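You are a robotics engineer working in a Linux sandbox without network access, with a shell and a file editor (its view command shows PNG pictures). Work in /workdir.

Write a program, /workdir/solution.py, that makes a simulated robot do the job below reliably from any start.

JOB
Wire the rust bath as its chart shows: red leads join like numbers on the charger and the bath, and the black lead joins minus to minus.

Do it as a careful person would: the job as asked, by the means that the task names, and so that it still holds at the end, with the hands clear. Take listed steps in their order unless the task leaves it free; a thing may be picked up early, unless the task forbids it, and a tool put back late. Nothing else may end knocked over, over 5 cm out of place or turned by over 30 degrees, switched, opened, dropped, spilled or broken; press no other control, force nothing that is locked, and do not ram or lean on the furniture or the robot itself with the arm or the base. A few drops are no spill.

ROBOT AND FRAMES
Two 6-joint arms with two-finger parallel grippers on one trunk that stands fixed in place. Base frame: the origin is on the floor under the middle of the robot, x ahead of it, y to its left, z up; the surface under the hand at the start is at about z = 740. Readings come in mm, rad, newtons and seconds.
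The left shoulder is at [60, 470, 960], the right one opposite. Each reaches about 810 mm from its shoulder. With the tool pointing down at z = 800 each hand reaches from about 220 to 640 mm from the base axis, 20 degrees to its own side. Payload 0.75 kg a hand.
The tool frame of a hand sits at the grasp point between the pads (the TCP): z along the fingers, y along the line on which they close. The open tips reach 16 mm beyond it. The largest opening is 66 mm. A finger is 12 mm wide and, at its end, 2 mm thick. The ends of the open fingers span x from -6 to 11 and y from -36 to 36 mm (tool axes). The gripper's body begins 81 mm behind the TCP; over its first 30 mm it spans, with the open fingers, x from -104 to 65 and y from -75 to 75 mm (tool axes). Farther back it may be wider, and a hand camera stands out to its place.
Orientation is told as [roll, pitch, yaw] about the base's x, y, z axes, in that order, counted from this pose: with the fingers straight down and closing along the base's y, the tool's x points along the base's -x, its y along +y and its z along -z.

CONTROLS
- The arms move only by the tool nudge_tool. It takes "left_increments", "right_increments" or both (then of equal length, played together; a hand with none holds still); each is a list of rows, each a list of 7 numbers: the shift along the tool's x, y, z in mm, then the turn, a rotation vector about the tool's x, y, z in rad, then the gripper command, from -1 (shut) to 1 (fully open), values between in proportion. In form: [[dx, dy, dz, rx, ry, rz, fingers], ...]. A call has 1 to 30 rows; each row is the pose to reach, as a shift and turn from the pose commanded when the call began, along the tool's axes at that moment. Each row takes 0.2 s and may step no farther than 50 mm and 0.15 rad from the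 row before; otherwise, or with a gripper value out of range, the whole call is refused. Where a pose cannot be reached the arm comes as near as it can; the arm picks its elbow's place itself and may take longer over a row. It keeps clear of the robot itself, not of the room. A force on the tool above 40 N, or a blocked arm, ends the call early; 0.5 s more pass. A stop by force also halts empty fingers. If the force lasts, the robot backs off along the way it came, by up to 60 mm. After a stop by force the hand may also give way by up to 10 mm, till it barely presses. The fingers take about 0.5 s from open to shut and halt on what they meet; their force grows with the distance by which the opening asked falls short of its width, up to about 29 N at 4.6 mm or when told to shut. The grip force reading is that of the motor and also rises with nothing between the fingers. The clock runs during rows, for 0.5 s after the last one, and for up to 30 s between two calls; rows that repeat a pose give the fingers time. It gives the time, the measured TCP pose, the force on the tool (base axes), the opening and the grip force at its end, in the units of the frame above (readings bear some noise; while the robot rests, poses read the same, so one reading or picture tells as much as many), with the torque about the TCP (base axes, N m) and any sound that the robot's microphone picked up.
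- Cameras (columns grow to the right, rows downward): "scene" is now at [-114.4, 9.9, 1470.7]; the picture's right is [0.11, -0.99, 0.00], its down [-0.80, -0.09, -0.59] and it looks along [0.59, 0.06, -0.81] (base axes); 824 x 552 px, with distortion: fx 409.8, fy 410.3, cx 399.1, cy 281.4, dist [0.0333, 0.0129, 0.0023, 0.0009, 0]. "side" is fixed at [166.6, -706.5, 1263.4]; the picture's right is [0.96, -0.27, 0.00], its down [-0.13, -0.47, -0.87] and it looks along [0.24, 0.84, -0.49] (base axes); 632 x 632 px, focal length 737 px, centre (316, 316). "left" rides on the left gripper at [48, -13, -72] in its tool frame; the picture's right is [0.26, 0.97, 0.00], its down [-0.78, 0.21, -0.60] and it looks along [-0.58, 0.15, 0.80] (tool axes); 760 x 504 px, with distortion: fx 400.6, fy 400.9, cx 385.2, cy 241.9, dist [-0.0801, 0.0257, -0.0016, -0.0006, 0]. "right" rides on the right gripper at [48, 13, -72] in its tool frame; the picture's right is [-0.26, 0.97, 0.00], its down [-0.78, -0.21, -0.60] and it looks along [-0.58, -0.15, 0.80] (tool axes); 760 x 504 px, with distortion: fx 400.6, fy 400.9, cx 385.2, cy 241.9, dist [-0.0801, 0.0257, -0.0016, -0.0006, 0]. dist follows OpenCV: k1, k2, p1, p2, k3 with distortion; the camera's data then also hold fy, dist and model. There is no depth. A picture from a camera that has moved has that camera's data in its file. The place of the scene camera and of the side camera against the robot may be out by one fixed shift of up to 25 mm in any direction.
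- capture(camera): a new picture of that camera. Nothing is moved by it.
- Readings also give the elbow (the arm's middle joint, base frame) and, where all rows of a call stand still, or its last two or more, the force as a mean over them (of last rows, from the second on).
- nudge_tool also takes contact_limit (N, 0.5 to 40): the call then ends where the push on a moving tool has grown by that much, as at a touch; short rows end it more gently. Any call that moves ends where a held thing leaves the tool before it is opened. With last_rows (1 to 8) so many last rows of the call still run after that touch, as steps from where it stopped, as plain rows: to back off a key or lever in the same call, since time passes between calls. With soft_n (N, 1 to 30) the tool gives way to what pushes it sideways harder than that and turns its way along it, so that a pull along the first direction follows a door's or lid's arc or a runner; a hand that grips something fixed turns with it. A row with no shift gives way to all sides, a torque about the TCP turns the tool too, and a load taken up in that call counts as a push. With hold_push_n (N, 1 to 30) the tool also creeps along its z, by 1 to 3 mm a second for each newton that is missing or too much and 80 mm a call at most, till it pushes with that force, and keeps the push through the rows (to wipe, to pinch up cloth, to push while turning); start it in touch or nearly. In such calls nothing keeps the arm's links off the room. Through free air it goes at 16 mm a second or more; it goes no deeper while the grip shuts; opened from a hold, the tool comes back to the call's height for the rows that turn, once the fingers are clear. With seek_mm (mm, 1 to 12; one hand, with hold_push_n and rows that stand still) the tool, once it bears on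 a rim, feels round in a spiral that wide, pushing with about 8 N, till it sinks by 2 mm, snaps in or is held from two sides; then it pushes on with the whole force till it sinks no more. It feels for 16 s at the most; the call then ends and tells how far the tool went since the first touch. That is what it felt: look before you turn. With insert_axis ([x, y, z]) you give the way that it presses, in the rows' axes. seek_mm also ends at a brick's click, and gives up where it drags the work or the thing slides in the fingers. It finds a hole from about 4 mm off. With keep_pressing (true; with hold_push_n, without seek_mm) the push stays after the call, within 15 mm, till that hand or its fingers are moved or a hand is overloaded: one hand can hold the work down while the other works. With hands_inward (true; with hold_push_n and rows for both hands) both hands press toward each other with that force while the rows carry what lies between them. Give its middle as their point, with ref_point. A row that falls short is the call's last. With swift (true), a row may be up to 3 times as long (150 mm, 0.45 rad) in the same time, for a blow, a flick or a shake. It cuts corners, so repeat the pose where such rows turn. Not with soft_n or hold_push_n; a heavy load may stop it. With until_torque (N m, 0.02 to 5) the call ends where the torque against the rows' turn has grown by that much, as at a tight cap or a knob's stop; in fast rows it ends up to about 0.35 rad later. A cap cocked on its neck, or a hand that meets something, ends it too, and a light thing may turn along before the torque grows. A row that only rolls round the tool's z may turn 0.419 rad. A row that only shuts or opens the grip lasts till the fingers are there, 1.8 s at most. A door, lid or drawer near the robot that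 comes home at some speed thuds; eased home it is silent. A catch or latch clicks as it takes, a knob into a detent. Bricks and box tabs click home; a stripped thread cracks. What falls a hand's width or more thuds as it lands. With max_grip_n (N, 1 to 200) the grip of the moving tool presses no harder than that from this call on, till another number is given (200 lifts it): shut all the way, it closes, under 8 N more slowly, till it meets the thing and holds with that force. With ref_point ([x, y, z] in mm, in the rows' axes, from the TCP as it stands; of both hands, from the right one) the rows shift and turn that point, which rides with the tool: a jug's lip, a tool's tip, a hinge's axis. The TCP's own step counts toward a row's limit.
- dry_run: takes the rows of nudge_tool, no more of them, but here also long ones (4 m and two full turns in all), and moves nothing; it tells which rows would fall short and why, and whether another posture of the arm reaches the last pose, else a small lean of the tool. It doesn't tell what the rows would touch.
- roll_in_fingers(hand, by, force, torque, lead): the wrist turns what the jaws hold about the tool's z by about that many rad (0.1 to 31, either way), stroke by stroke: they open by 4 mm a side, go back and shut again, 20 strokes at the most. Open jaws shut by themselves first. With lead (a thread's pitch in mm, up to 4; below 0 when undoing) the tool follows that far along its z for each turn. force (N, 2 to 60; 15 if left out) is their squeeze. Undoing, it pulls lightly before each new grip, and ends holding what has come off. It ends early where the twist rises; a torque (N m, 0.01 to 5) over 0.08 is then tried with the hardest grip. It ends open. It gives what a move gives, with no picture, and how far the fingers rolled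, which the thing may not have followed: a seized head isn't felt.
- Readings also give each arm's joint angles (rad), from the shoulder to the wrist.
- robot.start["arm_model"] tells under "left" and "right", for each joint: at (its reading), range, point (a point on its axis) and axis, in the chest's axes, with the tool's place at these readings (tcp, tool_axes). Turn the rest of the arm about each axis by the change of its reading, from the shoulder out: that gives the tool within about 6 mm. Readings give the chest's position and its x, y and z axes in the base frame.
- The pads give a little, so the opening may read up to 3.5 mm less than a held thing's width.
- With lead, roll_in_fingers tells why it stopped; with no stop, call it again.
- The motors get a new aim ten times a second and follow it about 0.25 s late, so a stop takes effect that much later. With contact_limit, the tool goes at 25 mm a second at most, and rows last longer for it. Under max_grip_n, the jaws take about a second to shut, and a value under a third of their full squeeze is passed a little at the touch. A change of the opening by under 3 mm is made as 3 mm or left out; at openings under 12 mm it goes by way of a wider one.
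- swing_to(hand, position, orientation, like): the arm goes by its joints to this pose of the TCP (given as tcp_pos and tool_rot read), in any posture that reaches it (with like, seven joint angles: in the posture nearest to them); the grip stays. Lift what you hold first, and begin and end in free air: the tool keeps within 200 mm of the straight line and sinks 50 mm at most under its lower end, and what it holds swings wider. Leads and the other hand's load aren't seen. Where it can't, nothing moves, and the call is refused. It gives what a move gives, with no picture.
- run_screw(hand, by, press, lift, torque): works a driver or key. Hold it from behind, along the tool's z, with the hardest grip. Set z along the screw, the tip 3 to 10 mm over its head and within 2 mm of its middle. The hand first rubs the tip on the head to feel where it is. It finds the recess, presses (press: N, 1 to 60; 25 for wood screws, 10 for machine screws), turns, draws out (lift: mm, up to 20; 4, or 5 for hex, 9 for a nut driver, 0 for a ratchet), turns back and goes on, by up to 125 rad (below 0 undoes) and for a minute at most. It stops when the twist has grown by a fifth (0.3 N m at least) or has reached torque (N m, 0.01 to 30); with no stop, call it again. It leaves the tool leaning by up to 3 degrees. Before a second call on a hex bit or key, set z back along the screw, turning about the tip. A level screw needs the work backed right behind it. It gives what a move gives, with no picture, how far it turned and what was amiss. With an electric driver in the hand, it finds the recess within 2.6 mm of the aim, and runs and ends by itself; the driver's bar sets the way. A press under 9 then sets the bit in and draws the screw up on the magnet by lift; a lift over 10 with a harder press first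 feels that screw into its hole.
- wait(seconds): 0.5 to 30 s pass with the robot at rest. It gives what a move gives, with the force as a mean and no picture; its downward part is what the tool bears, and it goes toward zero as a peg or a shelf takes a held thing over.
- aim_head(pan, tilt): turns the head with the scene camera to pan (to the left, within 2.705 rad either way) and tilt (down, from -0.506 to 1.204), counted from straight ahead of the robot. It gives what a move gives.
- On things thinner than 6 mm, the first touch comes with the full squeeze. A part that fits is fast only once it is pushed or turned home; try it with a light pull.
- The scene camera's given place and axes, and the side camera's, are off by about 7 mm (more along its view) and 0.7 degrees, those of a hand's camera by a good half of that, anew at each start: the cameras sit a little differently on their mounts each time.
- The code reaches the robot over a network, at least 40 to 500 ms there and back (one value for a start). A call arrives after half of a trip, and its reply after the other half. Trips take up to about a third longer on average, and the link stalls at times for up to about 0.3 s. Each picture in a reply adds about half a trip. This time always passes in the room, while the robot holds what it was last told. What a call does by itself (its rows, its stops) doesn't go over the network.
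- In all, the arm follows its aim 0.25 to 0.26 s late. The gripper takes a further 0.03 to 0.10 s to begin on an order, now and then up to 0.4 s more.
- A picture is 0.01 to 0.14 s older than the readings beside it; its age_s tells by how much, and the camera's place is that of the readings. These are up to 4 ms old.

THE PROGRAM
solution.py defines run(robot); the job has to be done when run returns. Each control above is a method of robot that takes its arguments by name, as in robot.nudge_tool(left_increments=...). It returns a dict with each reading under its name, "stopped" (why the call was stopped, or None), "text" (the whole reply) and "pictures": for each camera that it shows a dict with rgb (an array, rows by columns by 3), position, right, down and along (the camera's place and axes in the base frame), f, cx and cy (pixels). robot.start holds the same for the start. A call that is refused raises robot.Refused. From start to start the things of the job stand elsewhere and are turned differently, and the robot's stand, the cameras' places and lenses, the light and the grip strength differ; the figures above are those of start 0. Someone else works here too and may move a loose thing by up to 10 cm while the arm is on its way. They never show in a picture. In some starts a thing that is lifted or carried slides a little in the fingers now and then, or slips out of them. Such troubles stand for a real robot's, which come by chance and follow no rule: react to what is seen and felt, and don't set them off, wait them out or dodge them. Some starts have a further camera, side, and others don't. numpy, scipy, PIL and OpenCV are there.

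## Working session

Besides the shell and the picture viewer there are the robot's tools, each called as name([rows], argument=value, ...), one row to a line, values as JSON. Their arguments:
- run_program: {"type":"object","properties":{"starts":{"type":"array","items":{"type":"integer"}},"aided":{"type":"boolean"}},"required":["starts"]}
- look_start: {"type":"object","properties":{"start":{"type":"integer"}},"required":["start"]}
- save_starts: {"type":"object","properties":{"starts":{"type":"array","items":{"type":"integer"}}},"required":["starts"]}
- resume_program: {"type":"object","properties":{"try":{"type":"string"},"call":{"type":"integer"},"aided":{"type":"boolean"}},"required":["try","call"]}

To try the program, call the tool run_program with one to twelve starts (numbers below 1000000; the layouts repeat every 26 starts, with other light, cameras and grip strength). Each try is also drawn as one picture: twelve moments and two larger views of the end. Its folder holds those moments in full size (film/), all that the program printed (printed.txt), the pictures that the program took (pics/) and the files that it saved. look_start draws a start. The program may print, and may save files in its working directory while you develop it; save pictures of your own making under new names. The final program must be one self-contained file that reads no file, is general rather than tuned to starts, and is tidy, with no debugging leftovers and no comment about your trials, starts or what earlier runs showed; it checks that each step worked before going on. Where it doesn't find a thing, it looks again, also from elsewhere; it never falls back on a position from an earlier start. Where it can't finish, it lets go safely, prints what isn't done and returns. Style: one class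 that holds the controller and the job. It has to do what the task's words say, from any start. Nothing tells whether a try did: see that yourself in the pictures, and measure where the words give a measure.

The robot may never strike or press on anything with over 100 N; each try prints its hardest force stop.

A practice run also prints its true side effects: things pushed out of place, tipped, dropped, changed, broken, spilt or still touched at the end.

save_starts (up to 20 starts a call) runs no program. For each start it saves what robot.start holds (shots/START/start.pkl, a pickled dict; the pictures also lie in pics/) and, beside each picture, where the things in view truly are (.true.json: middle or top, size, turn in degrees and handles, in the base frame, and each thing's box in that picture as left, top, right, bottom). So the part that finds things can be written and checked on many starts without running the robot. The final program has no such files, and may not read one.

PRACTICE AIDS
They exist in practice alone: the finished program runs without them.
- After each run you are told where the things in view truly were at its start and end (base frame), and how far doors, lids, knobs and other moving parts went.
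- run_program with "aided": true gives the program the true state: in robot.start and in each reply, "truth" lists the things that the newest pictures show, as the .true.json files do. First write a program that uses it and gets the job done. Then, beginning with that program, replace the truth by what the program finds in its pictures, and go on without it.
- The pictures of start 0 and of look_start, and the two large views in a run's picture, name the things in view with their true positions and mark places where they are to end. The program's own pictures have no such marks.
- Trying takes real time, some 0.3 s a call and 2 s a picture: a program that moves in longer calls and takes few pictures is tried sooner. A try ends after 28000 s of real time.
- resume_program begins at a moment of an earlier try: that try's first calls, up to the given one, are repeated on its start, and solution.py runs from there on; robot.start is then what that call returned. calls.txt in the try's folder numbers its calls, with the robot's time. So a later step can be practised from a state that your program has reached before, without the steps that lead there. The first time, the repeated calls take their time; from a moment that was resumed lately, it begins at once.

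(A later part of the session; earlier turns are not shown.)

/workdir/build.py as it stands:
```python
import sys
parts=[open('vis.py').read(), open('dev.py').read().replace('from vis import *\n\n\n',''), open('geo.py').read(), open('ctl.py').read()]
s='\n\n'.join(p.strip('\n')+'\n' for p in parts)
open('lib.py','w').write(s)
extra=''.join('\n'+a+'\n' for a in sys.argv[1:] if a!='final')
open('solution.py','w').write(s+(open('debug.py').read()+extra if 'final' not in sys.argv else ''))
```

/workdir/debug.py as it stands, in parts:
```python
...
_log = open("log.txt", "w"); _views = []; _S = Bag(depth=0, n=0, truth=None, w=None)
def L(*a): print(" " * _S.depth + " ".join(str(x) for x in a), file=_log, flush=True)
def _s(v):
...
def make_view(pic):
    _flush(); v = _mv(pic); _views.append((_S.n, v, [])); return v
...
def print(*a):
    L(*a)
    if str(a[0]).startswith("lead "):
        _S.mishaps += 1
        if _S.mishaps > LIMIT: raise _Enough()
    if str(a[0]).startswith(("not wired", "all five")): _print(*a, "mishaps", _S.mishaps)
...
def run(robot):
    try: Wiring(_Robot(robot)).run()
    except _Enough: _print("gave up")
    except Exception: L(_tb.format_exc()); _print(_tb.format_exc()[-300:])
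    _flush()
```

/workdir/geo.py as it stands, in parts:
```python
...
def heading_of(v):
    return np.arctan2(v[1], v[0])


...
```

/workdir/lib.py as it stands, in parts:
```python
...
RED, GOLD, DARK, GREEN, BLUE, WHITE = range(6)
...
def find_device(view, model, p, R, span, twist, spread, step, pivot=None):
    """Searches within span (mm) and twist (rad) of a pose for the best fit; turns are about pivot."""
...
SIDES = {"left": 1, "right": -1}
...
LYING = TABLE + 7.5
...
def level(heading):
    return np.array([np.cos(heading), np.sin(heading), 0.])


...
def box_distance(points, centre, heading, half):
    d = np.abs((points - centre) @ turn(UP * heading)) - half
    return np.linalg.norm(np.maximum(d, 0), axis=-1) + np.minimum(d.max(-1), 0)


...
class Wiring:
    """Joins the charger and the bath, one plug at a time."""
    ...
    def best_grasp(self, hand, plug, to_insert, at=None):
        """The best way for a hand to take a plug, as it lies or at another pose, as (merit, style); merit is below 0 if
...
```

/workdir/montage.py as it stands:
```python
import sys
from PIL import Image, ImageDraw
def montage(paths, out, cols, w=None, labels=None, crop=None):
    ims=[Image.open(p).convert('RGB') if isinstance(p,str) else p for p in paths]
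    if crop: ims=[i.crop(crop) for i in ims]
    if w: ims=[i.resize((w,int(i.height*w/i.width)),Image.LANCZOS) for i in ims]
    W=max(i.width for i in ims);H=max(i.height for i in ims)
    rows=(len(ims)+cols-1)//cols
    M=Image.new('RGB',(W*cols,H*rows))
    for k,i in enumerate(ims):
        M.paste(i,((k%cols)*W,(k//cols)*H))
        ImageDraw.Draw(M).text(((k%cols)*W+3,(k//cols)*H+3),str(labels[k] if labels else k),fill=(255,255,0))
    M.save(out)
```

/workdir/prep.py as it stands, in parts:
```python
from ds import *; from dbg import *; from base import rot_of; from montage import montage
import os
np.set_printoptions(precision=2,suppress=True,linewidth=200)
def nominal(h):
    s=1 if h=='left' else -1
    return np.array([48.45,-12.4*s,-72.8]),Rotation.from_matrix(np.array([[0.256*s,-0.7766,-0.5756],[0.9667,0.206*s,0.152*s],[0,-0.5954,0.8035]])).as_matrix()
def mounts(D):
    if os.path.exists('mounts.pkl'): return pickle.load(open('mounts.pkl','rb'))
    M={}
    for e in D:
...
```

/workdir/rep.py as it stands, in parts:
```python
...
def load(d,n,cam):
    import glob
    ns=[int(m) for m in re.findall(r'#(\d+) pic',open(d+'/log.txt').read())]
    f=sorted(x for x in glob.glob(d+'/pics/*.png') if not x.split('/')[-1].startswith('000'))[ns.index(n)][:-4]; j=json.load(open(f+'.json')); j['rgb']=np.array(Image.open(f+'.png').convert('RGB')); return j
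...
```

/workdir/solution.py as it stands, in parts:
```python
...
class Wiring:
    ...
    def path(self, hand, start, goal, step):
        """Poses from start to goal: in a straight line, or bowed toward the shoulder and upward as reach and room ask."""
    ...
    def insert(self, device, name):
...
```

```bash
cd /workdir && cat vis.py
```

```text
from types import SimpleNamespace as Bag
import cv2
import numpy as np
from scipy.optimize import linear_sum_assignment
from scipy.sparse import coo_matrix
from scipy.sparse.csgraph import dijkstra
from scipy.spatial.transform import Rotation

UP = np.array([0., 0., 1.])
RED, GOLD, DARK, GREEN, BLUE, WHITE = range(6)


def unit(v):
    v = np.asarray(v, float)
    return v / np.maximum(np.linalg.norm(v, axis=-1, keepdims=True), 1e-9)


def turn(v):
    return Rotation.from_rotvec(v).as_matrix()


def turn_of(R):
    return Rotation.from_matrix(R).as_rotvec()


def ramp(v, low, high):
    return np.clip((v - low) / (high - low), 0, 1)


def make_view(pic):
    """A picture with its camera, its edge channels and its colour classes."""
    u, _, vt = np.linalg.svd(np.stack([pic["right"], pic["down"], pic["along"]], 1))
    rgb = cv2.GaussianBlur(pic["rgb"].astype(np.float32), (0, 0), 0.6)
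    few = rgb[::4, ::4].reshape(-1, 3) + 1
    tint = few / few.mean(1, keepdims=True)
    neutral = (np.abs(tint - 1).max(1) < 0.12) & (few.mean(1) > 85)
    bright = 170.
    if neutral.sum() > 200:
        rgb /= np.median(tint[neutral], 0).astype(np.float32)
        bright = np.median(few[neutral].mean(1))
    r, g, b = cv2.split(rgb)
    grey = (r + g + b) / 3
    red = ramp((r - np.maximum(g, b)) / (r + 30), 0.24, 0.42)
    gold = ramp((g - b) / (g + 30), 0.07, 0.2) * (1 - red)
    blue = ramp((b - r) / (b + 30), 0.08, 0.2)
    pale = 1 - np.maximum(np.maximum(red, gold), blue)
    return Bag(rgb=pic["rgb"], p=np.array(pic["position"], float), R=u @ vt, hidden=np.zeros(r.shape, bool),
               f=np.array([pic["f"], pic.get("fy", pic["f"])]), c=np.array([pic["cx"], pic["cy"]]),
               dist=np.array(pic.get("dist", np.zeros(5)), float),
               edge=np.stack([r - g, 1.5 * (g - b), -110 * np.log(grey + 15), g, 1.5 * (b - r), np.minimum(g, r)]),
               hue=np.stack([220 * (r - g) / (r + g + 20), 330 * (g - b) / (g + b + 20), -110 * np.log(grey + 15)]),
               paint=np.stack([red, gold, ramp(grey / bright, 0.66, 0.5) * pale, 0 * red, blue,
                               ramp(grey / bright, 0.6, 0.85) * pale]))


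def project(view, points):
    q = (np.asarray(points, float) - view.p) @ view.R
    depth = np.maximum(q[..., 2], 1e-3)
    x, y = np.clip(q[..., 0] / depth, -2, 2), np.clip(q[..., 1] / depth, -2, 2)
    k1, k2, p1, p2, k3 = view.dist
    r2 = x * x + y * y
    k = 1 + r2 * (k1 + r2 * (k2 + r2 * k3))
    return view.c + view.f * np.stack([x * k + 2 * p1 * x * y + p2 * (r2 + 2 * x * x),
                                       y * k + p1 * (r2 + 2 * y * y) + 2 * p2 * x * y], -1)


def rays(view, pixels):
    K = np.array([[view.f[0], 0, view.c[0]], [0, view.f[1], view.c[1]], [0, 0, 1]])
    n = cv2.undistortPoints(np.asarray(pixels, float).reshape(-1, 1, 2), K, view.dist)[:, 0]
    return np.c_[n, np.ones(len(n))] @ view.R.T


def on_level(view, pixels, z):
    r = rays(view, pixels)
    return view.p + r * (z - view.p[2]) / np.minimum(r[:, 2:], -1e-3)


def inside(view, px, rim=1):
    h, w = view.rgb.shape[:2]
    return (px[..., 0] >= rim) & (px[..., 0] < w - 1 - rim) & (px[..., 1] >= rim) & (px[..., 1] < h - 1 - rim)


def in_sight(view, px, rim=2):
    h, w = view.hidden.shape
    return inside(view, px, rim) & ~view.hidden[np.clip(px[..., 1], 0, h - 1).astype(int), np.clip(px[..., 0], 0, w - 1).astype(int)]


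def grid(*ranges):
    return [g.ravel() for g in np.meshgrid(*ranges)]


def sample(stack, layer, px):
    x = np.clip(px[..., 0], 0, stack.shape[2] - 1.001)
    y = np.clip(px[..., 1], 0, stack.shape[1] - 1.001)
    i, j = y.astype(int), x.astype(int)
    x, y = x - j, y - i
    return ((stack[layer, i, j] * (1 - x) + stack[layer, i, j + 1] * x) * (1 - y)
            + (stack[layer, i + 1, j] * (1 - x) + stack[layer, i + 1, j + 1] * x) * y)


def find_edges(view, outline, reach):
    """For each outline point, the nearest place along its normal where its channel falls."""
    points, along, layer = outline[:, :3], outline[:, 3:6], outline[:, 6].astype(int)
    px = project(view, points)
    t = unit(project(view, points + 0.05 * along) - px)
    normal = np.stack([-t[:, 1], t[:, 0]], 1)
    steps = np.arange(-reach - 1.5, reach + 1.6, 0.5)
    line = px[:, None] + normal[:, None] * steps[:, None]
    profile = sum(sample(view.edge, layer[:, None], line + k * t[:, None]) for k in (-1, 0, 1)) / 3
    fall = profile[:, :-4] - profile[:, 4:]
    steps = steps[2:-2]
    peak = (fall[:, 1:-1] >= fall[:, :-2]) & (fall[:, 1:-1] >= fall[:, 2:]) & in_sight(view, line[:, 3:-3])
    merit = np.where(peak, np.sqrt(np.maximum(fall[:, 1:-1], 0)) * (1 - 0.4 * (steps[1:-1] / reach) ** 2), 0)
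    k, n = merit.argmax(1) + 1, np.arange(len(px))
    a, b, c = fall[n, k - 1], fall[n, k], fall[n, k + 1]
    offset = steps[k] + 0.25 * np.clip((a - c) / np.minimum(a - 2 * b + c, -1e-6), -1, 1)
    return px + normal * offset[:, None], normal, ramp(b, 8, 28) * (merit.max(1) > 0)


def edge_support(view, outline, shifts, turns, gap):
    """For each of several poses of an outline, the share of it that has an edge within gap pixels."""
    points = outline[:, :3] @ turns.transpose(0, 2, 1) + shifts[:, None]
    px = project(view, points)
    t = unit(project(view, points + 0.05 * outline[:, 3:6] @ turns.transpose(0, 2, 1)) - px)
    normal = gap * np.stack([-t[..., 1], t[..., 0]], -1)
    layer = outline[:, 6].astype(int)
    fall = sample(view.edge, layer, px - normal) - sample(view.edge, layer, px + normal)
    return (np.sqrt(ramp(fall, 5, 120)) * in_sight(view, px)).mean(1)


def fit_outline(view, outline_of, spread, reaches, start=None):
    """Fits the parameters of an outline to the picture; spread is their prior deviation about zero."""
    spread = np.asarray(spread, float)
    x = np.zeros(len(spread)) if start is None else np.array(start, float)
    for reach in reaches:
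        outline = outline_of(x)
        found, normal, trust = find_edges(view, outline, reach)
        px = project(view, outline[:, :3])
        miss = ((found - px) * normal).sum(1)
        J = np.stack([((project(view, outline_of(x + d)[:, :3]) - px) * normal).sum(1) * 100
                      for d in np.diag(spread / 100)], 1)
        step = np.zeros(len(x))
        for scale in (reach / 2, reach / 3, reach / 4, reach / 5):
            w = trust / (1 + ((miss - J @ step) / max(scale, 0.6)) ** 2) ** 2
            info = J.T @ (J * w[:, None]) + np.eye(len(x))
            step = np.linalg.solve(info, J.T @ (w * miss) - x / spread)
        x = x + step * spread
    left = miss - J @ step
    return Bag(x=x, good=trust * (np.abs(left) < 1.3), shown=in_sight(view, px, 3), px=px, miss=left, found=found,
               cov=np.linalg.inv(info) * np.outer(spread, spread))


def circle(x, y, radius, layer, n):
    a = np.arange(n) * 2 * np.pi / n
    return np.c_[x + radius * np.cos(a), y + radius * np.sin(a), 0 * a, -np.sin(a), np.cos(a), 0 * a, np.full(n, layer)]


def placed(outline, p, R):
    return np.c_[outline[:, :3] @ R.T + p, outline[:, 3:6] @ R.T, outline[:, 6]]


def strip(a, b, n, layer):
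    a, b = np.asarray(a, float), np.asarray(b, float)
    at = a + (b - a) * (np.arange(n)[:, None] + 0.5) / n
    return np.c_[at, np.tile(unit(b - a), (n, 1)), np.full(n, layer)]


def finger_outline(width):
    """The edges of both fingers that the hand's camera sees, in tool axes."""
    parts = []
    for side in (1, -1):
        at = np.array([(14.3, 15.1, -15), (8.5, 2.5, 14), (8, 0, 15), (-1.3, 0, 15), (-2, 0.1, 14), (-14.2, 3.5, -20)])
        at = (at + [0, width / 2, 0]) * [1, side, 1]
        part = np.vstack([strip(at[0], at[1], 14, DARK), strip(at[2], at[3], 5, DARK), strip(at[4], at[5], 14, DARK)])
        part[:, 3:6] *= side
        parts.append(part)
    return np.vstack(parts)


def finger_mask(view, p, R, width, sides=(1, -1)):
    mask = np.zeros(view.rgb.shape[:2], np.uint8)
    tip = [(8.3, 0, 15), (8.3, 2, 15), (-1.6, 0, 15), (-25, 6.5, -50), (16, 19, -24), (14.3, 3, -15), (23, 6, -45), (0, 22, -50)]
    root = [(16, 19, -24), (25, 23, -38), (27, 23, -50), (23, 6, -45), (-25, 6.5, -50), (-25, 25, -65), (20, 40, -62), (20, 4, -62)]
    for side in sides:
        for part in (tip, root):
            px = project(view, p + ((np.array(part) + [0, width / 2, 0]) * [1, side, 1]) @ R.T)
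            cv2.fillConvexPoly(mask, cv2.convexHull(px.round().astype(np.int32)), 1)
    return cv2.dilate(mask, np.ones((3, 3), np.uint8)).astype(bool)


BODY, TIP, PIN = 14.5, 30.5, 1.85
ENDS = slice(-17, None)


def plug_outline(eye, centre, axis, colour):
    """The silhouette of a banana plug seen from eye; centre is the middle of its body, axis points to the pin.

    The sides come first, then the ENDS of the body and of the pin."""
    half, body, pin, tip = BODY, 7.5, PIN, TIP
    across = unit(np.cross(centre - eye, axis))
    away = np.cross(axis, across)
    range_ = (centre - eye) @ away
    parts = []
    for s0, r0, s1, r1, n, layer in ((1.5 - half, body, half - 1.5, body, 12, colour), (half + 3, pin, tip - 2, pin, 8, GOLD),
                                     (-22.5, 3.1, -half - 3, 3.95, 5, colour)):
        for side in (1, -1):
            lean = r0 / range_
            out = side * across * np.sqrt(1 - lean ** 2) - away * lean
            ends = [centre + s0 * axis + r0 * out, centre + s1 * axis + r1 * out]
            parts.append(strip(*ends[::side], n, layer))
    for s, r, end, angles, layer in ((half, body, 1, (-.95, -.75, -.55, .55, .75, .95), colour), (-half, body, -1, (-1.1, -.9, .9, 1.1), colour)):
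        a = np.array(angles)[:, None]
        rim = away * -np.sign((centre + s * axis - eye) @ axis) * end
        at = centre + s * axis + r * (np.sin(a) * across + np.cos(a) * rim)
        parts.append(np.c_[at, -end * (np.cos(a) * across - np.sin(a) * rim), np.full(len(a), layer)])
    a = np.linspace(-0.9, 0.9, 7)[:, None]
    ball = centre + (tip - pin) * axis
    ahead = np.cross(across, unit(ball - eye))
    parts.append(np.c_[ball + pin * (np.sin(a) * across + np.cos(a) * ahead), np.sin(a) * ahead - np.cos(a) * across, np.full(7, GOLD)])
    return np.vstack(parts)


def plug_score(view, centres, axes, colour):
    """How well plugs at these poses agree with the colours of the picture, from 0 to 1."""
    across = unit(np.cross(centres - view.p, axes))
    pad = 2 * np.linalg.norm(centres[0] - view.p) / view.f[0]
    groups = (([(s, t) for s in (-10, -5, 0, 5, 10) for t in (-4, 0, 4)], colour, 1, 0),
              ([(-18, 0), (-21, 0)], colour, 1, 0.3),
              ([(20, 0), (23, 0), (26, 0)], GOLD, 1, 0.4),
              ([(s, t * (10.5 + pad)) for s in (-9, 0, 9) for t in (-1, 1)], colour, 0, 0),
              ([(s, t * (6 + pad)) for s in (17 + pad, 25, -20 - pad) for t in (-1, 1)] + [(25, 0), (34, 0)], colour, 0, 0),
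              ([(24, -5 - pad), (24, 5 + pad), (35 + pad, 0)], GOLD, 0, 0.6))
    score = 1.0
    for spots, layer, wanted, floor in groups:
        s, t = np.array(spots, float).T
        px = project(view, centres[:, None] + s[:, None] * axes[:, None] + t[:, None] * across[:, None])
        match = np.where(in_sight(view, px), 1 - np.abs(sample(view.paint, layer, px) - wanted), 0.2 if wanted else 0.8)
        score = score * (floor + (1 - floor) * match.mean(1))
    return score


def fit_lying(view, p, axis, colour, lift):
    """Sharpens the pose of a lying plug on its outline; its height may be out by lift."""
    grain = np.linalg.norm(p - view.p) / view.f[0]
    yaw, ahead, aside = grid(np.radians(np.arange(-12, 13, 3)), np.arange(-4, 4.1), np.arange(-4.2, 4.3, 0.7))
    shifts = p + ahead[:, None] * axis + aside[:, None] * np.cross(UP, axis)
    turns = turn(yaw[:, None] * UP)
    best = edge_support(view, placed(plug_outline(view.p, p, axis, colour), -p, np.eye(3)), shifts, turns, max(1.3, 0.8 / grain)).argmax()
    p, axis = shifts[best], turns[best] @ axis

    def pose(x):
        return p + x[:3], unit(axis + x[3] * np.cross(UP, axis) + x[4] * UP)

    fit = fit_outline(view, lambda x: plug_outline(view.p, *pose(x), colour), [4, 4, lift, .15, .03], [max(2., 1.3 / grain), 2, 2])
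    return (*pose(fit.x), fit)


def lying_plugs(view, z=747.5, lift=6., allowed=lambda spots: True):
    """The plugs that lie level at height z."""
    yaw, ahead, aside = grid(np.radians(np.arange(0, 360, 8)), np.arange(-9, 10, 3), (-2, 0, 2))
    axes = np.c_[np.cos(yaw), np.sin(yaw), 0 * yaw]
    shifts = ahead[:, None] * axes + aside[:, None] * np.cross(UP, axes)
    plugs = []
    for colour in (RED, DARK):
        depth = cv2.distanceTransform(((view.paint[colour] > 0.5) & ~view.hidden).astype(np.uint8), cv2.DIST_L2, 5)
        rows, columns = np.nonzero((depth >= cv2.dilate(depth, np.ones((5, 5), np.uint8))) & (depth > 1.5))
        if not len(rows):
            continue
        spots = on_level(view, np.c_[columns, rows], z)
        radius = depth[rows, columns] * ((spots - view.p) @ view.R[:, 2]) / view.f[0]
        keep = (radius > 4) & (radius < 14) & (np.abs(spots[:, 0] - 450) < 300) & (np.abs(spots[:, 1]) < 600) & allowed(spots)
        tried = np.zeros((0, 3))
        for spot in spots[keep][np.argsort(-radius[keep])]:
            if (np.linalg.norm(tried - spot, axis=1) < 7).any():
                continue
            tried = np.vstack([tried, spot])
            score = plug_score(view, spot + shifts, axes, colour)
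            if score.max() > 0.25:
                best = (score > 0.9 * score.max()) & (axes @ axes[score.argmax()] > 0)
                p, axis, fit = fit_lying(view, spot + shifts[best].mean(0), unit(axes[best].mean(0)), colour, lift)
                plugs.append(Bag(p=p, axis=axis, colour=colour, fit=fit, paint=plug_score(view, p[None], axis[None], colour)[0],
                                 edges=fit.good.sum() / (0.7 * fit.shown.sum() + 0.3 * len(fit.good))))
    plugs.sort(key=lambda plug: -plug.edges * plug.paint ** 0.5)
    return [a for i, a in enumerate(plugs) if all(np.linalg.norm(a.p - b.p) > 14 for b in plugs[:i])]


CELL = 2.5
CELLS = np.stack(np.meshgrid(np.arange(160, 680, CELL), np.arange(-480, 560, CELL), [742.], indexing="ij"), -1)[:, :, 0]


def cell_of(points):
    at = np.round((points[..., :2] - CELLS[0, 0, :2]) / CELL).astype(int)
    return np.clip(at[..., 0], 0, CELLS.shape[0] - 1), np.clip(at[..., 1], 0, CELLS.shape[1] - 1)


def cord_map(view, colour):
    """How much each cell of the table looks like a cord or a plug of this colour, from 0 to 1."""
    tone = sample(view.edge, colour, project(view, CELLS)).astype(np.float32)
    return ramp(cv2.morphologyEx(tone, cv2.MORPH_TOPHAT, np.ones((11, 11), np.uint8)), 12, 40)


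def cord_lengths(view, ends, colour):
    """The lengths of the ways between cord ends on the table, where bare table counts many times over."""
    toll = 21 - 20 * cord_map(view, colour)
    index = np.arange(toll.size).reshape(toll.shape)
    links = [(index[:-1], index[1:], 1), (index[:, :-1], index[:, 1:], 1), (index[:-1, :-1], index[1:, 1:], 1.41), (index[:-1, 1:], index[1:, :-1], 1.41)]
    a, b = (np.concatenate([link[i].ravel() for link in links]) for i in (0, 1))
    steps = np.concatenate([np.full(link[0].size, link[2] * CELL) for link in links])
    graph = coo_matrix((steps * (toll.ravel()[a] + toll.ravel()[b]) / 2, (a, b)), (toll.size, toll.size))
    nodes = index[cell_of(ends)]
    return dijkstra(graph, directed=False, indices=nodes)[:, nodes]
```

```bash
cd /workdir && cat dev.py geo.py ev.py lg.sh
```

```text
from vis import *


def box_outline(eye, low, high, layer, pitch):
    """The silhouette of a box as seen from eye, all in the box's axes."""
    low, high = np.array(low, float), np.array(high, float)
    parts = []
    for i in range(3):
        j, k = (i + 1) % 3, (i + 2) % 3
        for sj in (-1, 1):
            for sk in (-1, 1):
                a = low.copy()
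                a[j], a[k] = (high if sj > 0 else low)[j], (high if sk > 0 else low)[k]
                faces_j, faces_k = sj * (eye[j] - a[j]) > 0, sk * (eye[k] - a[k]) > 0
                if faces_j != faces_k and not (i < 2 and a[2] == low[2]):
                    b = a.copy()
                    a[i], b[i] = low[i] + 3, high[i] - 3
                    ends = (a, b) if (sj * sk > 0) == faces_j else (b, a)
                    parts.append(strip(*ends, max(2, int((high[i] - low[i]) / pitch)), layer))
    return np.vstack(parts) if parts else np.zeros((0, 7))


def rectangle(x0, x1, y0, y1, layer, pitch):
    corners = np.array([(x0, y0, 0), (x1, y0, 0), (x1, y1, 0), (x0, y1, 0), (x0, y0, 0)], float)
    return np.vstack([strip(a, b, int(np.linalg.norm(b - a) / pitch), layer) for a, b in zip(corners, corners[1:])])


def spots(xs, ys, zs, layer, wanted):
    return np.stack(grid(xs, ys, zs), 1), layer, wanted


def charger_model():
    row, pitch = -15.9, 38.8
    sockets = {name: np.array([row, (2 - i) * pitch, 0]) for i, name in enumerate(("1", "2", "3", "4", "minus"))}

    def outline(eye):
        parts = [box_outline(eye, (-64.4, -99.5, -75), (64.4, 99.5, 0), BLUE, 8), rectangle(19.5, 59.8, -92, -36.7, WHITE, 6)]
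        for name, (x, y, _) in sockets.items():
            parts += [circle(x, y, 10.55, DARK if name == "minus" else RED, 24), circle(x, y, 2.2, DARK, 6)]
        return np.vstack(parts)

    reds = np.array([p + d for name, p in sockets.items() if name != "minus" for d in ((6, 0, 0), (-6, 0, 0), (0, 6, 0), (0, -6, 0))])
    groups = [(reds, RED, 1), spots([row], pitch * np.arange(-2.5, 3), [0], BLUE, 1), spots([row - 5, row + 5], [-2 * pitch - 5, -2 * pitch + 5], [0], RED, 0),
              spots([20, 35, 50], [-20, 10, 40, 70, 90], [0], BLUE, 1), spots([22, 34, 46], [-82, -63, -44], [0], WHITE, 1),
              spots([-58], [-90, -57, -19, 19, 57, 90], [0], BLUE, 1), spots([-30, 10, 40], [-112, 112], [0], BLUE, 0), spots([77], [-60, 0, 60], [0], BLUE, 0)]
    return Bag(name="charger", top=820., half=np.array([65., 100.]), solids=[(0, 65, 100, 820)], sockets=sockets, outline=outline, groups=groups, filled={})


def bath_model():
    sockets = {name: np.array([x, y, 0.]) for name, x, y in (("1", 49, 85), ("2", -40, 85), ("3", 49, -85), ("4", -40, -85), ("minus", -25.1, 0))}

    def outline(eye):
        parts = []
        for name, (x, y, _) in sockets.items():
            parts += [circle(x, y, 9.85, GOLD, 24), circle(x, y, 2.1, DARK, 6),
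                      box_outline(eye, (x - 34.5, y - 17.8, -18), (x + 15.4, y + 17.8, 0), DARK if name == "minus" else RED, 6)]
        return np.vstack(parts)

    def around(names, offsets):
        return np.array([sockets[name] + (*d, 0) for name in names for d in offsets])

    ring, block = ((6, 0), (-6, 0), (0, 6), (0, -6)), ((10, 14), (10, -14), (-12, 14), (-12, -14), (-28, 14), (-28, -14))
    groups = [(around(sockets, ring), GOLD, 1), (around("1234", block), RED, 1), (around(["minus"], block[:4]), DARK, 1),
              (around("1234", ((-10, 33), (-10, -33))), RED, 0)]
    return Bag(name="bath", top=846., half=np.array([84., 122.]), solids=[(0, 84, 122, 822), (-5, 71, 104, 846)], sockets=sockets, outline=outline, groups=groups, filled={})


def uncovered(model, eye, points):
    """Which points of a device are not behind a plug that stands on it; all in the device's axes."""
    clear = np.ones(len(points), bool)
    sight = unit(points - eye)
    for name in model.filled:
        for height in (3, 13, 23, 33):
            middle = model.sockets[name] + height * UP - eye
            clear &= np.linalg.norm(middle - (sight @ middle)[:, None] * sight, axis=1) > 9
    return clear


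def device_score(view, model, eye, shifts, turns):
    groups = [(points[uncovered(model, eye, points)], layer, wanted) for points, layer, wanted in model.groups]
    if model.filled:
        stands = [(model.sockets[name] + height * UP, plug.colour) for name, plug in model.filled.items() for height in (10, 18, 26)]
        groups.append((np.array([at for at, _ in stands]), np.array([colour for _, colour in stands]), 1))
    score = 1.0
    for points, layer, wanted in groups:
        px = project(view, points @ turns.transpose(0, 2, 1) + shifts[:, None])
        seen = in_sight(view, px)
        match, unseen = 1 - np.abs(sample(view.paint, layer, px) - wanted), 0.2 * len(points) + 0.1
        score = score * (0.1 + 0.9 * ((match * seen).sum(1) + 0.5 * unseen) / (seen.sum(1) + unseen))
    return score


def fit_device(view, model, p, R, spread, reaches, pivot):
    eye = R.T @ (view.p - p)
    outline = model.outline(eye)
    depth = (outline[:, :3] @ R.T + p - view.p) @ view.R[:, 2]
    sight = unit(eye - outline[:, :3])
    outline = outline[(depth > 30) & (sight[:, 2] > 0.25) & uncovered(model, eye, outline[:, :3])]

    def pose(x):
        return pivot + x[:3] + turn(x[3:]) @ (p - pivot), turn(x[3:]) @ R

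    fit = fit_outline(view, lambda x: placed(outline, *pose(x)), spread, reaches)
    p, R = pose(fit.x)
    discs = {name: fit.good[np.linalg.norm(outline[:, :3] - at, axis=1) < 11].sum() for name, at in model.sockets.items()}
    return Bag(p=p, R=R, fit=fit, discs=discs, score=fit.good.sum() / (fit.shown.sum() + 30))


def find_device(view, model, p, R, span, twist, spread, step, pivot=None):
    """Searches within span (mm) and twist (rad) of a pose for the best fit; turns are about pivot."""
    dx, dy, yaw = grid(*[step * np.arange(-(span // step), span // step + 1)] * 2, np.linspace(-twist, twist, 2 * int(twist / 0.07) + 1))
    shifts, turns, eye = p + np.c_[dx, dy, 0 * dx] @ R.T, R @ turn(yaw[:, None] * UP), R.T @ (view.p - p)
    score = np.concatenate([device_score(view, model, eye, shifts[i:i + 4000], turns[i:i + 4000]) for i in range(0, len(dx), 4000)])
    score *= 1 - 0.3 * (dx ** 2 + dy ** 2) / (span + 1) ** 2 / 2
    grain = np.linalg.norm(model.sockets["minus"] - eye) / view.f[0]
    reaches = np.clip(np.array([2, 1.4, 0.8, 0.4]) * step / grain, 2, 25).tolist() + [3, 2]
    fits = []
    while len(fits) < 4 and score.max() > 0:
        best = score.argmax()
        fits.append(fit_device(view, model, shifts[best], turns[best], spread, reaches, shifts[best] if pivot is None else pivot))
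        score[np.linalg.norm(shifts - shifts[best], axis=1) < 15] = 0
    return max(fits, key=lambda found: found.score)
SIDES = {"left": 1, "right": -1}
STRAIGHT_DOWN = np.diag([-1., 1., -1.])
TABLE = 740.
LYING = TABLE + 7.5
CORD = 490.
SLACK = 320.
JOINTS = (0, 1, 3, 4, 5, 6)
PLAY = np.radians([0.16, 0.8, 0.34, 0.05, 0.2, 0.05])
STIFFNESS = 1000 * np.array([150., 230, 260, 57, 87, 10])


def tool_axes(heading, lean=0., roll=0.):
    """A tool that faces heading, with its fingers leaning that way and rolled about that direction."""
    return Rotation.from_euler("ZXY", [heading, roll, -lean]).as_matrix() @ STRAIGHT_DOWN


def level(heading):
    return np.array([np.cos(heading), np.sin(heading), 0.])


def heading_of(v):
    return np.arctan2(v[1], v[0])


def wrapped(angle):
    return (angle + np.pi) % (2 * np.pi) - np.pi


def aligning(a, b):
    """The least turn that takes the direction a to b."""
    return turn(unit(np.cross(a, b)) * np.arccos(np.clip(a @ b, -1, 1)))


def gripper_points(hand, width):
    """Points on the hull of the gripper in tool axes, and which of them lie on the fingers."""
    fingers = [(x, side * (width / 2 + 2 + 0.3 * (16 - z)), z) for side in (1, -1) for z in (15, 5, -8, -22, -36, -50, -62)
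               for x in (min(8 + 0.3 * (16 - z), 28), max(-2 - 0.39 * (16 - z), -28))]
    body = np.vstack([np.stack(grid(*part), 1) for part in (
        ((-20, 0, 20), np.linspace(-75, 75, 13), [-73]), ((-32, 32), np.linspace(-75, 75, 7), [-100]),
        ((45, 65), np.array((-10, 0, 10)) - 16 * SIDES[hand], (-73, -93)),
        ((-65, -106), (-21, 0, 21), [-105]), ([-118], (-21, 0, 21), [-133]), ((-35, 35), (-35, 0, 35), (-140, -180, -220)))])
    return np.vstack([fingers, body]), np.arange(len(fingers) + len(body)) < len(fingers)


def box_distance(points, centre, heading, half):
    d = np.abs((points - centre) @ turn(UP * heading)) - half
    return np.linalg.norm(np.maximum(d, 0), axis=-1) + np.minimum(d.max(-1), 0)


def twist_between(start, goal):
    return np.r_[goal[0] - start[0], turn_of(goal[1] @ start[1].T)]


def fit_held(view, p, axis, colour, search):
    """Fits a plug between the fingers, in tool axes: about the given pose, or after a search all round it."""
    across = np.array([0., 1, 0])
    if search:
        along, deep, pitch = grid(np.arange(-12, 13.), np.arange(-8, 9, 2.), np.arange(-.4, .41, .1))
        shifts, turns = p + along[:, None] * axis + deep[:, None] * np.cross(axis, across), turn(pitch[:, None] * across)
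        best = edge_support(view, placed(plug_outline(view.p, p, axis, colour), -p, np.eye(3)), shifts, turns, 3.).argmax()
        p, axis = shifts[best], turns[best] @ axis
    away = np.cross(axis, across)

    def pose(x):
        return p + x[0] * axis + x[1] * away + x[2] * across, turn(x[3] * across + x[4] * away) @ axis

    spread, reaches = ([4, 3, .5, .1, .02], [6, 3, 2, 2]) if search else ([.5, .2, .3, .003, .005], [3, 2])
    fit = fit_outline(view, lambda x: plug_outline(view.p, *pose(x), colour), spread, reaches)
    p, axis = pose(fit.x)
    return Bag(p=p, axis=axis, fit=fit, ends=fit.good[ENDS].mean(), score=fit.good.sum() / max(fit.shown.sum(), 30))
import sys,glob,re
n=int(sys.argv[2]) if len(sys.argv)>2 else 25; a=int(sys.argv[3]) if len(sys.argv)>3 else 0
for d in sorted(glob.glob('runs/'+sys.argv[1]+'*')):
    print('==',d); out=[]; call=0; cur=''; last=''
    for l in open(d+'/log.txt'):
        m=re.match(r' *#(\d+)',l)
        if m: call=int(m.group(1))
        t=l.strip()
        if t.startswith('advance'):
            if cur: out.append(cur)
            cur='#%d %s:'%(call,t[8:]); last=''
        elif re.match(r'(take|insert|lay|search|regrip|put_back|sweep|rake|drag|haul|unplug|clear)\b',t):
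            w=t.split(); 
            cur+=' '+(('T' if t.endswith('True') else 'pick')+w[1][0]+re.sub(r'[. ]+',' ',t[t.index('plug')+4:t.index(']')+1]).replace(' ]',']').replace('[ ','[') if w[0]=='take' else 'I'+w[1][0]+w[2]+'#%d'%call if w[0]=='insert' else w[0])
        elif t.startswith('press'): cur+=' p'
        elif 'heard: snap' in t: cur+=' SNAP'
        elif t.startswith('gap'): last='gap'
        elif last=='gap' and t.startswith('#') and 'true' in t: cur+=' z'+t.split(']')[0].split(',')[-1].strip()[:3]
        elif last=='gap' and t.startswith('= '): last=''
        elif t.startswith('!!') and t!=last: cur+=' !!#%d '%call+t[3:48]; last=t
        elif t.startswith('the plug is out'): cur+=' OUT:'+t[19:]
        elif t.startswith(('Traceback','not wired','all five')): cur+=' '+t
    out.append(cur); print('\n'.join(out[a:a+n]))
#!/bin/bash
# lg.sh run from to [width]
awk -v a=$2 -v b=$3 '{ if (match($0,/^ *#[0-9]+/)) { s=substr($0,RSTART,RLENGTH); sub(/ *#/,"",s); n=s+0 } if (n>=a && n<=b) print }' /workdir/runs/$1*/log.txt | sed 's/^ *//; s/  */ /g; s/\[ /[/g; s/ \]/]/g' | cut -c1-${4:-170}
```

```bash
cd /workdir && python3 - <<'E'
s=open('debug.py').read()
s=s.replace('''def L(*a): print(" " * _S.depth + " ".join(str(x) for x in a), file=_log, flush=True)''','''def L(*a): _log.write(" " * _S.depth + " ".join(str(x) for x in a) + "\\n"); _log.flush()''')
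open('debug.py','w').write(s)
E
python3 build.py && mkdir -p /tmp/smoke && cd /tmp/smoke && cat > smoke.py <<'E'
import sys,pickle
sys.path.insert(0,'/workdir')
import solution as S
st=pickle.load(open('/workdir/shots/0/start.pkl','rb'))
class R:
    start=st
    class Refused(Exception): pass
    n=0
    def __getattr__(s,name):
        def f(**k):
            R.n+=1
            if R.n>30: raise RuntimeError('enough')
            return dict(st,stopped=None,text='')
        return f
S.run(R())
E
python3 smoke.py; head -30 log.txt | cut -c1-200; ls /workdir/runs
```

```text
~~~~~~~~~~~~~^^^^^^^^^^^^^^^^^^^^^^^^^^^^^^^^^^^^^^^^^^^
  File "/workdir/solution.py", line 1324, in f
    r = getattr(s.r, name)(**k); _S.n += 1
  File "/tmp/smoke/smoke.py", line 12, in f
    if R.n>30: raise RuntimeError('enough')
               ^^^^^^^^^^^^^^^^^^^^^^^^^^^^
RuntimeError: enough

survey
   #1 t0 r 7 m[ 300. -430. 1030.] -> [ 332.3 -123.4 1045.3] F [-1.  0. -0.] w 66.1  
   #3 t0 l 8 m[ 300.  430. 1030.] -> [ 271.8  101.2 1082.2] F [ 0. -0. -0.] w 66.1  
   #6 pic scene 
   dev charger [508.7 159.1 819.9] [0.  0.1 5. ] d [-11.3 109.1  -0.1] score 0.62 [24, 16, 24, 24, 14]
   dev bath [ 509.7 -101.1  846.2] [-0.  -0.1 -0. ] d [ -10.3 -151.1    0.2] score 0.84 [28, 30, 29, 30, 30]
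   plugs R[ 396 -209  748]99/100 R[ 215 -244  747]98/98 R[ 266 -216  747]97/98 R[ 342 -247  747]92/98 R[340 283 747]90/96 R[257 313 747]87/93 K[ 312 -267  747]73/97 R[415 320 747]83/91 K[305 262 747]7
   plugs K[490  79 828]30/47 K[486 198 828]29/41
 = stands  loose ['plugR[ 396. -209.]', 'plugR[ 215. -244.]', 'plugR[ 266. -216.]', 'plugR[ 342. -247.]', 'plugR[340. 283.]', 'plugR[257. 313.]', 'plugK[ 312. -267.]', 'plugR[415. 320.]', 'plugK[305. 
advance 2
 next_step 2
  = (plugR[ 396. -209.],bath,charger)
 shift plugR[ 396. -209.] right [489.5 196.4 819.9]
  rake plugR[ 396. -209.]
     #7 t0 r 6 m[ 350.8 -207.   887.6] -> [ 332.3 -123.4 1045.3] F [-1.  0. -0.] w 66.1  
   !! the right arm fell short
  !! the right arm fell short
 !! the right arm fell short
lead 2: the right arm fell short
recover
survey
   #8 t0 r 7 m[ 300. -430. 1030.] -> [ 332.3 -123.4 1045.3] F [-1.  0. -0.] w 66.1  
   #10 t0 l 8 m[ 300.  430. 1030.] -> [ 271.8  101.2 1082.2] F [ 0. -0. -0.] w 66.1  
   #12 pic scene 
   dev charger [508.8 159.1 819.9] [-0.   0.1 -0.1] d [ 0.1 -0.  -0.1] score 0.62 [24, 16, 24, 24, 14]
   dev bath [ 509.5 -101.1  846.4] [-0.  -0.1  0. ] d [-0.2  0.   0.2] score 0.84 [28, 30, 29, 30, 30]
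   plugs R[ 396 -209  748]99/100 R[ 215 -244  747]98/98 R[ 266 -216  747]97/98 R[ 342 -247  747]92/98 R[340 283 747]90/96 R[257 313 747]87/93 K[ 312 -267  747]73/97 R[415 320 747]83/91 K[305 262 747]7
   plugs K[490  79 828]30/47 K[486 198 828]29/41
 = stands  loose ['plugR[ 396. -209.]', 'plugR[ 215. -244.]', 'plugR[ 266. -216.]', 'plugR[ 342. -247.]', 'plugR[340. 283.]', 'plugR[257. 313.]', 'plugK[ 312. -267.]', 'plugR[415. 320.]', 'plugK[305. 
advance 2
010_start15
010_start17
010_start20
010_start22
010_start3
010_start6
011_start0
011_start20
011_start6
017_start0
017_start20
017_start3
017_start6
023_start0
023_start1
023_start20
023_start3
023_start6
023_start7
024_start0
024_start1
024_start20
024_start3
024_start6
024_start7
```

```bash
cd /workdir && rm -rf runs/024_* && python3 ev.py 023 4 && cat t6.py ds.py
```

```text
== runs/023_start0
#4 2: pickrR[396 -209] lay
#34 2: TrR[294 -186] Ib2#53 p SNAP z857 !!#89 the plug does not sit well in the fingers put_back !!#91 the right arm was stopped: stopped in row 3 ( put_back
#97 2: !!#97 there is no way to move the plug to a better 
#98 2: !!#98 there is no way to move the plug to a better 
== runs/023_start1
#4 2: pickrR[471 -144] lay !!#24 the plug slipped out of the fingers
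#28 2: TlR[431 -144] !!#40 the fingers did not close on the plug
#43 2: TlR[431 -144] !!#57 the fingers did not close on the plug
#60 2: TlR[430 -144] Ib2#77 p SNAP z857 !!#110 the plug does not sit well in the fingers put_back !!#112 the left arm was stopped: stopped in row 3 (l put_back
== runs/023_start20
#4 2: pickrR[514 -124] lay
#41 2: TlR[413 -84] Ib2#59 p SNAP z857 !!#91 the left hand does not see the bath put_back !!#93 the left arm was stopped: stopped in row 3 (l put_back
#99 2: TlR[462 361] Ib2#116 p !!#151 the left arm was stopped: stopped in row 8 (l put_back lay
#177 2: TlR[430 407] Ib2#193 !!#203 the left hand does not see the bath put_back lay
== runs/023_start3
#4 2: pickrR[454 -185] lay
#36 2: pickrR[420 -192] lay
#69 2: TlR[332 -153] Ib2#89 p SNAP z857 !!#125 the plug does not sit well in the fingers put_back !!#127 the left arm was stopped: stopped in row 3 (l put_back
#133 2: picklR[474 354] lay
== runs/023_start6
#4 2: pickrR[443 -304] lay
#38 2: TrR[415 -276] Ib2#53 p SNAP z857 !!#87 the right hand does not see the bath put_back !!#89 the right arm was stopped: stopped in row 3 ( put_back
#95 2: picklR[469 197] lay
#129 2: TlR[421 191] Ic2#147 p p SNAP z831 !!#191 the plug does not sit well in the fingers put_back lay
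== runs/023_start7
#4 2: picklR[500 374] lay
#34 2: !!#34 there is no way to move the plug to a better 
#35 2: !!#35 there is no way to move the plug to a better 
#36 2: !!#36 there is no way to move the plug to a better 
from lib import *
from ds import dataset
from montage import montage
from PIL import Image,ImageDraw
import pickle,time
np.set_printoptions(precision=1,suppress=True,linewidth=200); ims=[]
for e in dataset():
    if e['tag']!='survey': continue
    st=pickle.load(open(f"shots/{e['start']}/start.pkl",'rb'))
    w=Wiring(Bag(start=st,capture=lambda camera:{'pictures':{'scene':e['pic']}},aim_head=lambda **k:st)); w.park=lambda h:0
    w.survey(); im=Image.fromarray(w.scene.rgb); d=ImageDraw.Draw(im); o=str(e['start'])
    for p in sorted(w.plugs,key=lambda p:-p.p[0])[:4]:
        h='left' if p.axis[1]>0 else 'right'
        o+=' | %s %.1f %.1f'%(h[0],w.best_grasp(h,p,True)[0],w.best_grasp(h,p,False)[0])
        if w.best_grasp(h,p,True)[0]<0:
            t=time.time()
            try:
                c,hh,q,a=w.better_place(p,h); o+=' c%.1f %.1fs'%(c,time.time()-t)
                u=project(w.scene,np.array([p.p,q-24*a,q+14*a,q+30*a])); d.line([*u[0],*u[1]],fill='cyan'); d.line([*u[1],*u[2]],fill='blue',width=5); d.line([*u[2],*u[3]],fill='yellow',width=2)
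            except Mishap: o+=' NONE'
    print(o); ims.append(im)
montage(ims,'v/a.png',3,crop=(190,170,640,420),w=600)
import pickle,glob,numpy as np
from PIL import Image
def dataset(pat='runs/010_*'):
    out=[]
    for d in sorted(glob.glob(pat)):
        D=pickle.load(open(d+'/data.pkl','rb'))
        fs=[f for f in sorted(glob.glob(d+'/pics/*.png')) if not f.split('/')[-1].startswith('000')]
        assert len(fs)==len(D)
        for e,f in zip(D,fs):
            e['pic']['rgb']=np.array(Image.open(f).convert('RGB')); e['file']=f; e['start']=int(d.split('start')[1]); out.append(e)
    return out
```

View /workdir/start0/pics/000_side.png

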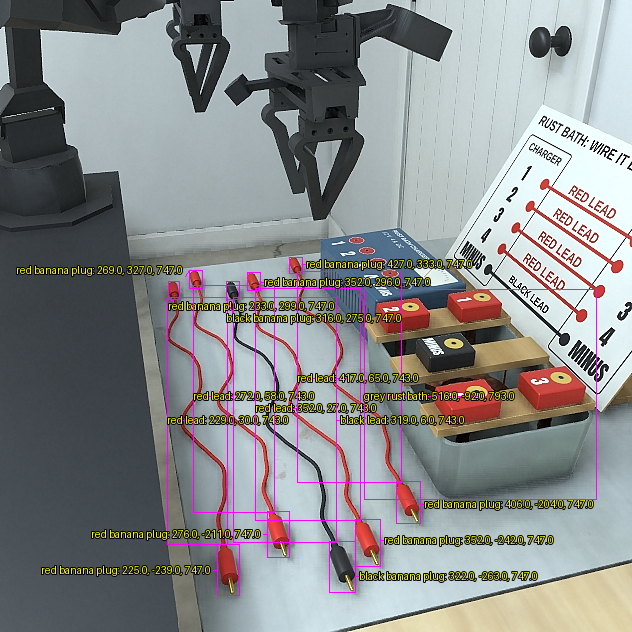

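```bash
cd /workdir && python3 -c "
import json
T=json.load(open('shots/0/pics/000_scene.true.json')); print(T if isinstance(T,dict) and 0 else str(T)[:1500])
import pickle; L=pickle.load(open('layouts.pkl','rb')); print(type(L), str(L[0])[:1500])"
```

```text
{'time_s': 0.0, 'things': [{'name': 'red lead', 'centre': [229.0, 30.0, 743.0], 'corners': [[232.0, 274.0, 747.0], [225.0, -214.0, 747.0], [225.0, -214.0, 747.0], [232.0, 274.0, 747.0]], 'top_z': 748.0, 'box': [288, 353, 544, 383]}, {'name': 'red banana plug', 'centre': [233.0, 299.0, 747.0], 'size': [15.0, 15.0, 54.0], 'yaw': 178.0, 'tilt': 90, 'foot_top_z': [740.0, 755.0], 'box': [261, 348, 289, 357]}, {'name': 'red banana plug', 'centre': [225.0, -239.0, 747.0], 'size': [15.0, 15.0, 54.0], 'yaw': 177.0, 'tilt': 90, 'foot_top_z': [740.0, 755.0], 'box': [543, 379, 574, 390]}, {'name': 'red lead', 'centre': [272.0, 58.0, 743.0], 'corners': [[269.0, 302.0, 747.0], [276.0, -186.0, 747.0], [276.0, -186.0, 747.0], [269.0, 302.0, 747.0]], 'top_z': 748.0, 'box': [279, 335, 526, 359]}, {'name': 'red banana plug', 'centre': [269.0, 327.0, 747.0], 'size': [15.0, 15.0, 54.0], 'yaw': 179.0, 'tilt': 90, 'foot_top_z': [740.0, 755.0], 'box': [253, 330, 280, 339]}, {'name': 'red banana plug', 'centre': [276.0, -211.0, 747.0], 'size': [15.0, 15.0, 54.0], 'yaw': 179.0, 'tilt': 90, 'foot_top_z': [740.0, 755.0], 'box': [526, 352, 555, 361]}, {'name': 'red lead', 'centre': [352.0, 27.0, 743.0], 'corners': [[352.0, 271.0, 747.0], [352.0, -217.0, 747.0], [352.0, -217.0, 747.0], [352.0, 271.0, 747.0]], 'top_z': 748.0, 'box': [304, 302, 538, 325]}, {'name': 'red banana plug', 'centre': [352.0, 296.0, 747.0], 'size': [15.0, 15.0, 54.0], 'yaw': -180.0, 'tilt': 90, 'foot_top_z': [740.0, 755.0], 'box': 
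<class 'dict'> ({'grey rust bath': {'name': 'grey rust bath', 'centre': [516.0, -92.0, 793.0], 'size': [244.0, 168.0, 106.0], 'yaw': -90.0, 'tilt': 0, 'foot_top_z': [740.0, 846.0], 'box': [16, 136, 279, 327]}}, [(225.0, -239.0), (233.0, 299.0), (269.0, 327.0), (276.0, -211.0), (316.0, 275.0), (322.0, -263.0), (352.0, -242.0), (352.0, 296.0), (406.0, -204.0), (427.0, 333.0)])
```

```bash
cd /workdir && cat > t8.py <<'E'
from lib import *
import pickle,json
np.set_printoptions(precision=1,suppress=True,linewidth=200)
def world(n):
    st=pickle.load(open(f"shots/{n}/start.pkl",'rb')); T={}
    import glob
    for f in glob.glob(f'shots/{n}/pics/*.true.json'):
        for t in json.load(open(f))['things']: T[(t['name'],tuple(t['centre']))]=t
    w=Wiring(Bag(start=st)); T=list(T.values())
    for d,key in zip(w.devices,('charger','bath')):
        t=[t for t in T if key in t['name'] and 'chart' not in t['name']]
        if not t: return None
        t=t[0]; d.p=np.array([*t['centre'][:2],d.top]); d.heading=np.radians((t['yaw']+90+90)%180-90)
    P=[t for t in T if 'plug' in t['name']]; mid=np.mean([t['centre'][1] for t in P])
    for t in P:
        a=level(np.radians(t['yaw']+90)); a=a*np.sign(a[1])*np.sign(t['centre'][1]-mid)
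        w.plugs.append(Bag(p=np.array([*t['centre'][:2],LYING])-3.5*a,axis=a,colour=RED if 'red' in t['name'] else DARK,seen=True,mate=None,socket=None,tried=[]))
    return w
if __name__=='__main__':
  for n in range(26):
    w=world(n)
    if not w: print(n,'none'); continue
    o='%2d '%n
    for p in sorted(w.plugs,key=lambda p:-p.p[0])[:4]:
        gap=min(box_distance(p.p,d.p,d.heading,[*d.half,200]) for d in w.devices)
        a=max(w.best_grasp(h,p,True)[0] for h in SIDES); b=max(w.best_grasp(h,p,False) for h in SIDES)
        o+=' | %s%3d g%3d %4.1f %4.1f r%4.2f'%('L' if p.axis[1]>0 else 'R',p.p[0],gap,a,b[0],abs(b[1][1]))
    print(o)
E
python3 t8.py
```

```text
0 none
1 none
2 none
3 none
4 none
5 none
6 none
7 none
8 none
9 none
10 none
11 none
12 none
13 none
14 none
15 none
16 none
17 none
18 none
19 none
20 none
21 none
22 none
23 none
24 none
25 none
```

```bash
cd /workdir && python3 -c "
import json,glob
for f in glob.glob('shots/0/pics/*.true.json'): print(f,set(t['name'] for t in json.load(open(f))['things']))
import pickle; D=pickle.load(open('devfits.pkl','rb')); print(type(D),str(D)[:600])"
```

```text
shots/0/pics/000_side.true.json {'grey rust bath', 'black lead', 'red lead', 'red banana plug', 'black banana plug'}
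shots/0/pics/000_scene.true.json {'grey rust bath', 'black lead', 'red lead', 'red banana plug', 'black banana plug'}
shots/0/pics/000_right.true.json {'grey rust bath', 'black lead', 'red lead', 'red banana plug', 'black banana plug'}
shots/0/pics/000_left.true.json {'grey rust bath', 'black lead', 'red lead', 'red banana plug', 'black banana plug'}
<class 'list'> [{'h': 'left', 'p': array([490.24535267, 167.75155013, 821.77566489]), 'R': array([[ 0.99772278, -0.05257448, -0.04225128],
       [ 0.0510191 ,  0.9980089 , -0.03708475],
       [ 0.04411686,  0.03484467,  0.99841853]]), 's': np.float64(0.8629966881567246), 'read': {'stopped': None, 'time_s': 45.8, 'left_tcp_pos': [382.1, 168.7, 951.1], 'left_tool_rot': [0.0, -0.001, 0.002], 'left_force': [-3.4, 3.6, -1.7], 'left_mean force': [-3.33, 3.66, -1.31], 'left_wrist_torque': [-0.06, -0.07, 0.02], 'left_grip_width': 66.0, 'left_grip_force': 0.1, 'left_joint angles': [0.752, 0.319, 0.0, 1.506, -0.002,
```

```bash
cd /workdir && python3 - <<'E'
s=open('t8.py').read()
a=s.index("    for d,key in zip"); b=s.index("    P=[t")
s=s[:a]+'''    import os
    C=pickle.load(open('worlds.pkl','rb')) if os.path.exists('worlds.pkl') else {}
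    if n not in C:
        v=make_view(st['pictures']['scene']); F=[find_device(v,d,np.array([520,50,d.top]),np.eye(3),300,0.55,[8,8,.5,.005,.005,.08],8) for d in w.devices]
        t=[t for t in T if 'bath' in t['name']][0]; sh=np.r_[t['centre'][:2]-F[1].p[:2],0]
        C[n]=[(f.p+sh,heading_of(f.R[:,0]),f.score) for f in F]; pickle.dump(C,open('worlds.pkl','wb'))
    for d,c in zip(w.devices,C[n]): d.p,d.heading,d.score=c
'''+s[b:]
s=s.replace("o='%2d '%n","o='%2d %.1f %.1f'%(n,*[d.score for d in w.devices])")
open('t8.py','w').write(s)
E
python3 t8.py
```

```text
 0 0.6 0.8 | L426 g 68 -1.0  1.0 r0.00 | R406 g 25 -1.0 -0.0 r0.24 | L352 g 94  0.6  0.7 r0.00 | R352 g 83  0.1  0.6 r0.13
 1 0.8 0.5 | L443 g 41 -1.1  0.4 r0.00 | R441 g 48 -0.0  0.7 r0.00 | L402 g 76 -0.0  0.7 r0.00 | R402 g 76 -0.0  0.9 r0.00Traceback (most recent call last):
  File "/workdir/t8.py", line 24, in <module>
    w=world(n)
  File "/workdir/t8.py", line 14, in world
    t=[t for t in T if 'bath' in t['name']][0]; sh=np.r_[t['centre'][:2]-F[1].p[:2],0]
      ~~~~~~~~~~~~~~~~~~~~~~~~~~~~~~~~~~~~~^^^
IndexError: list index out of range
```

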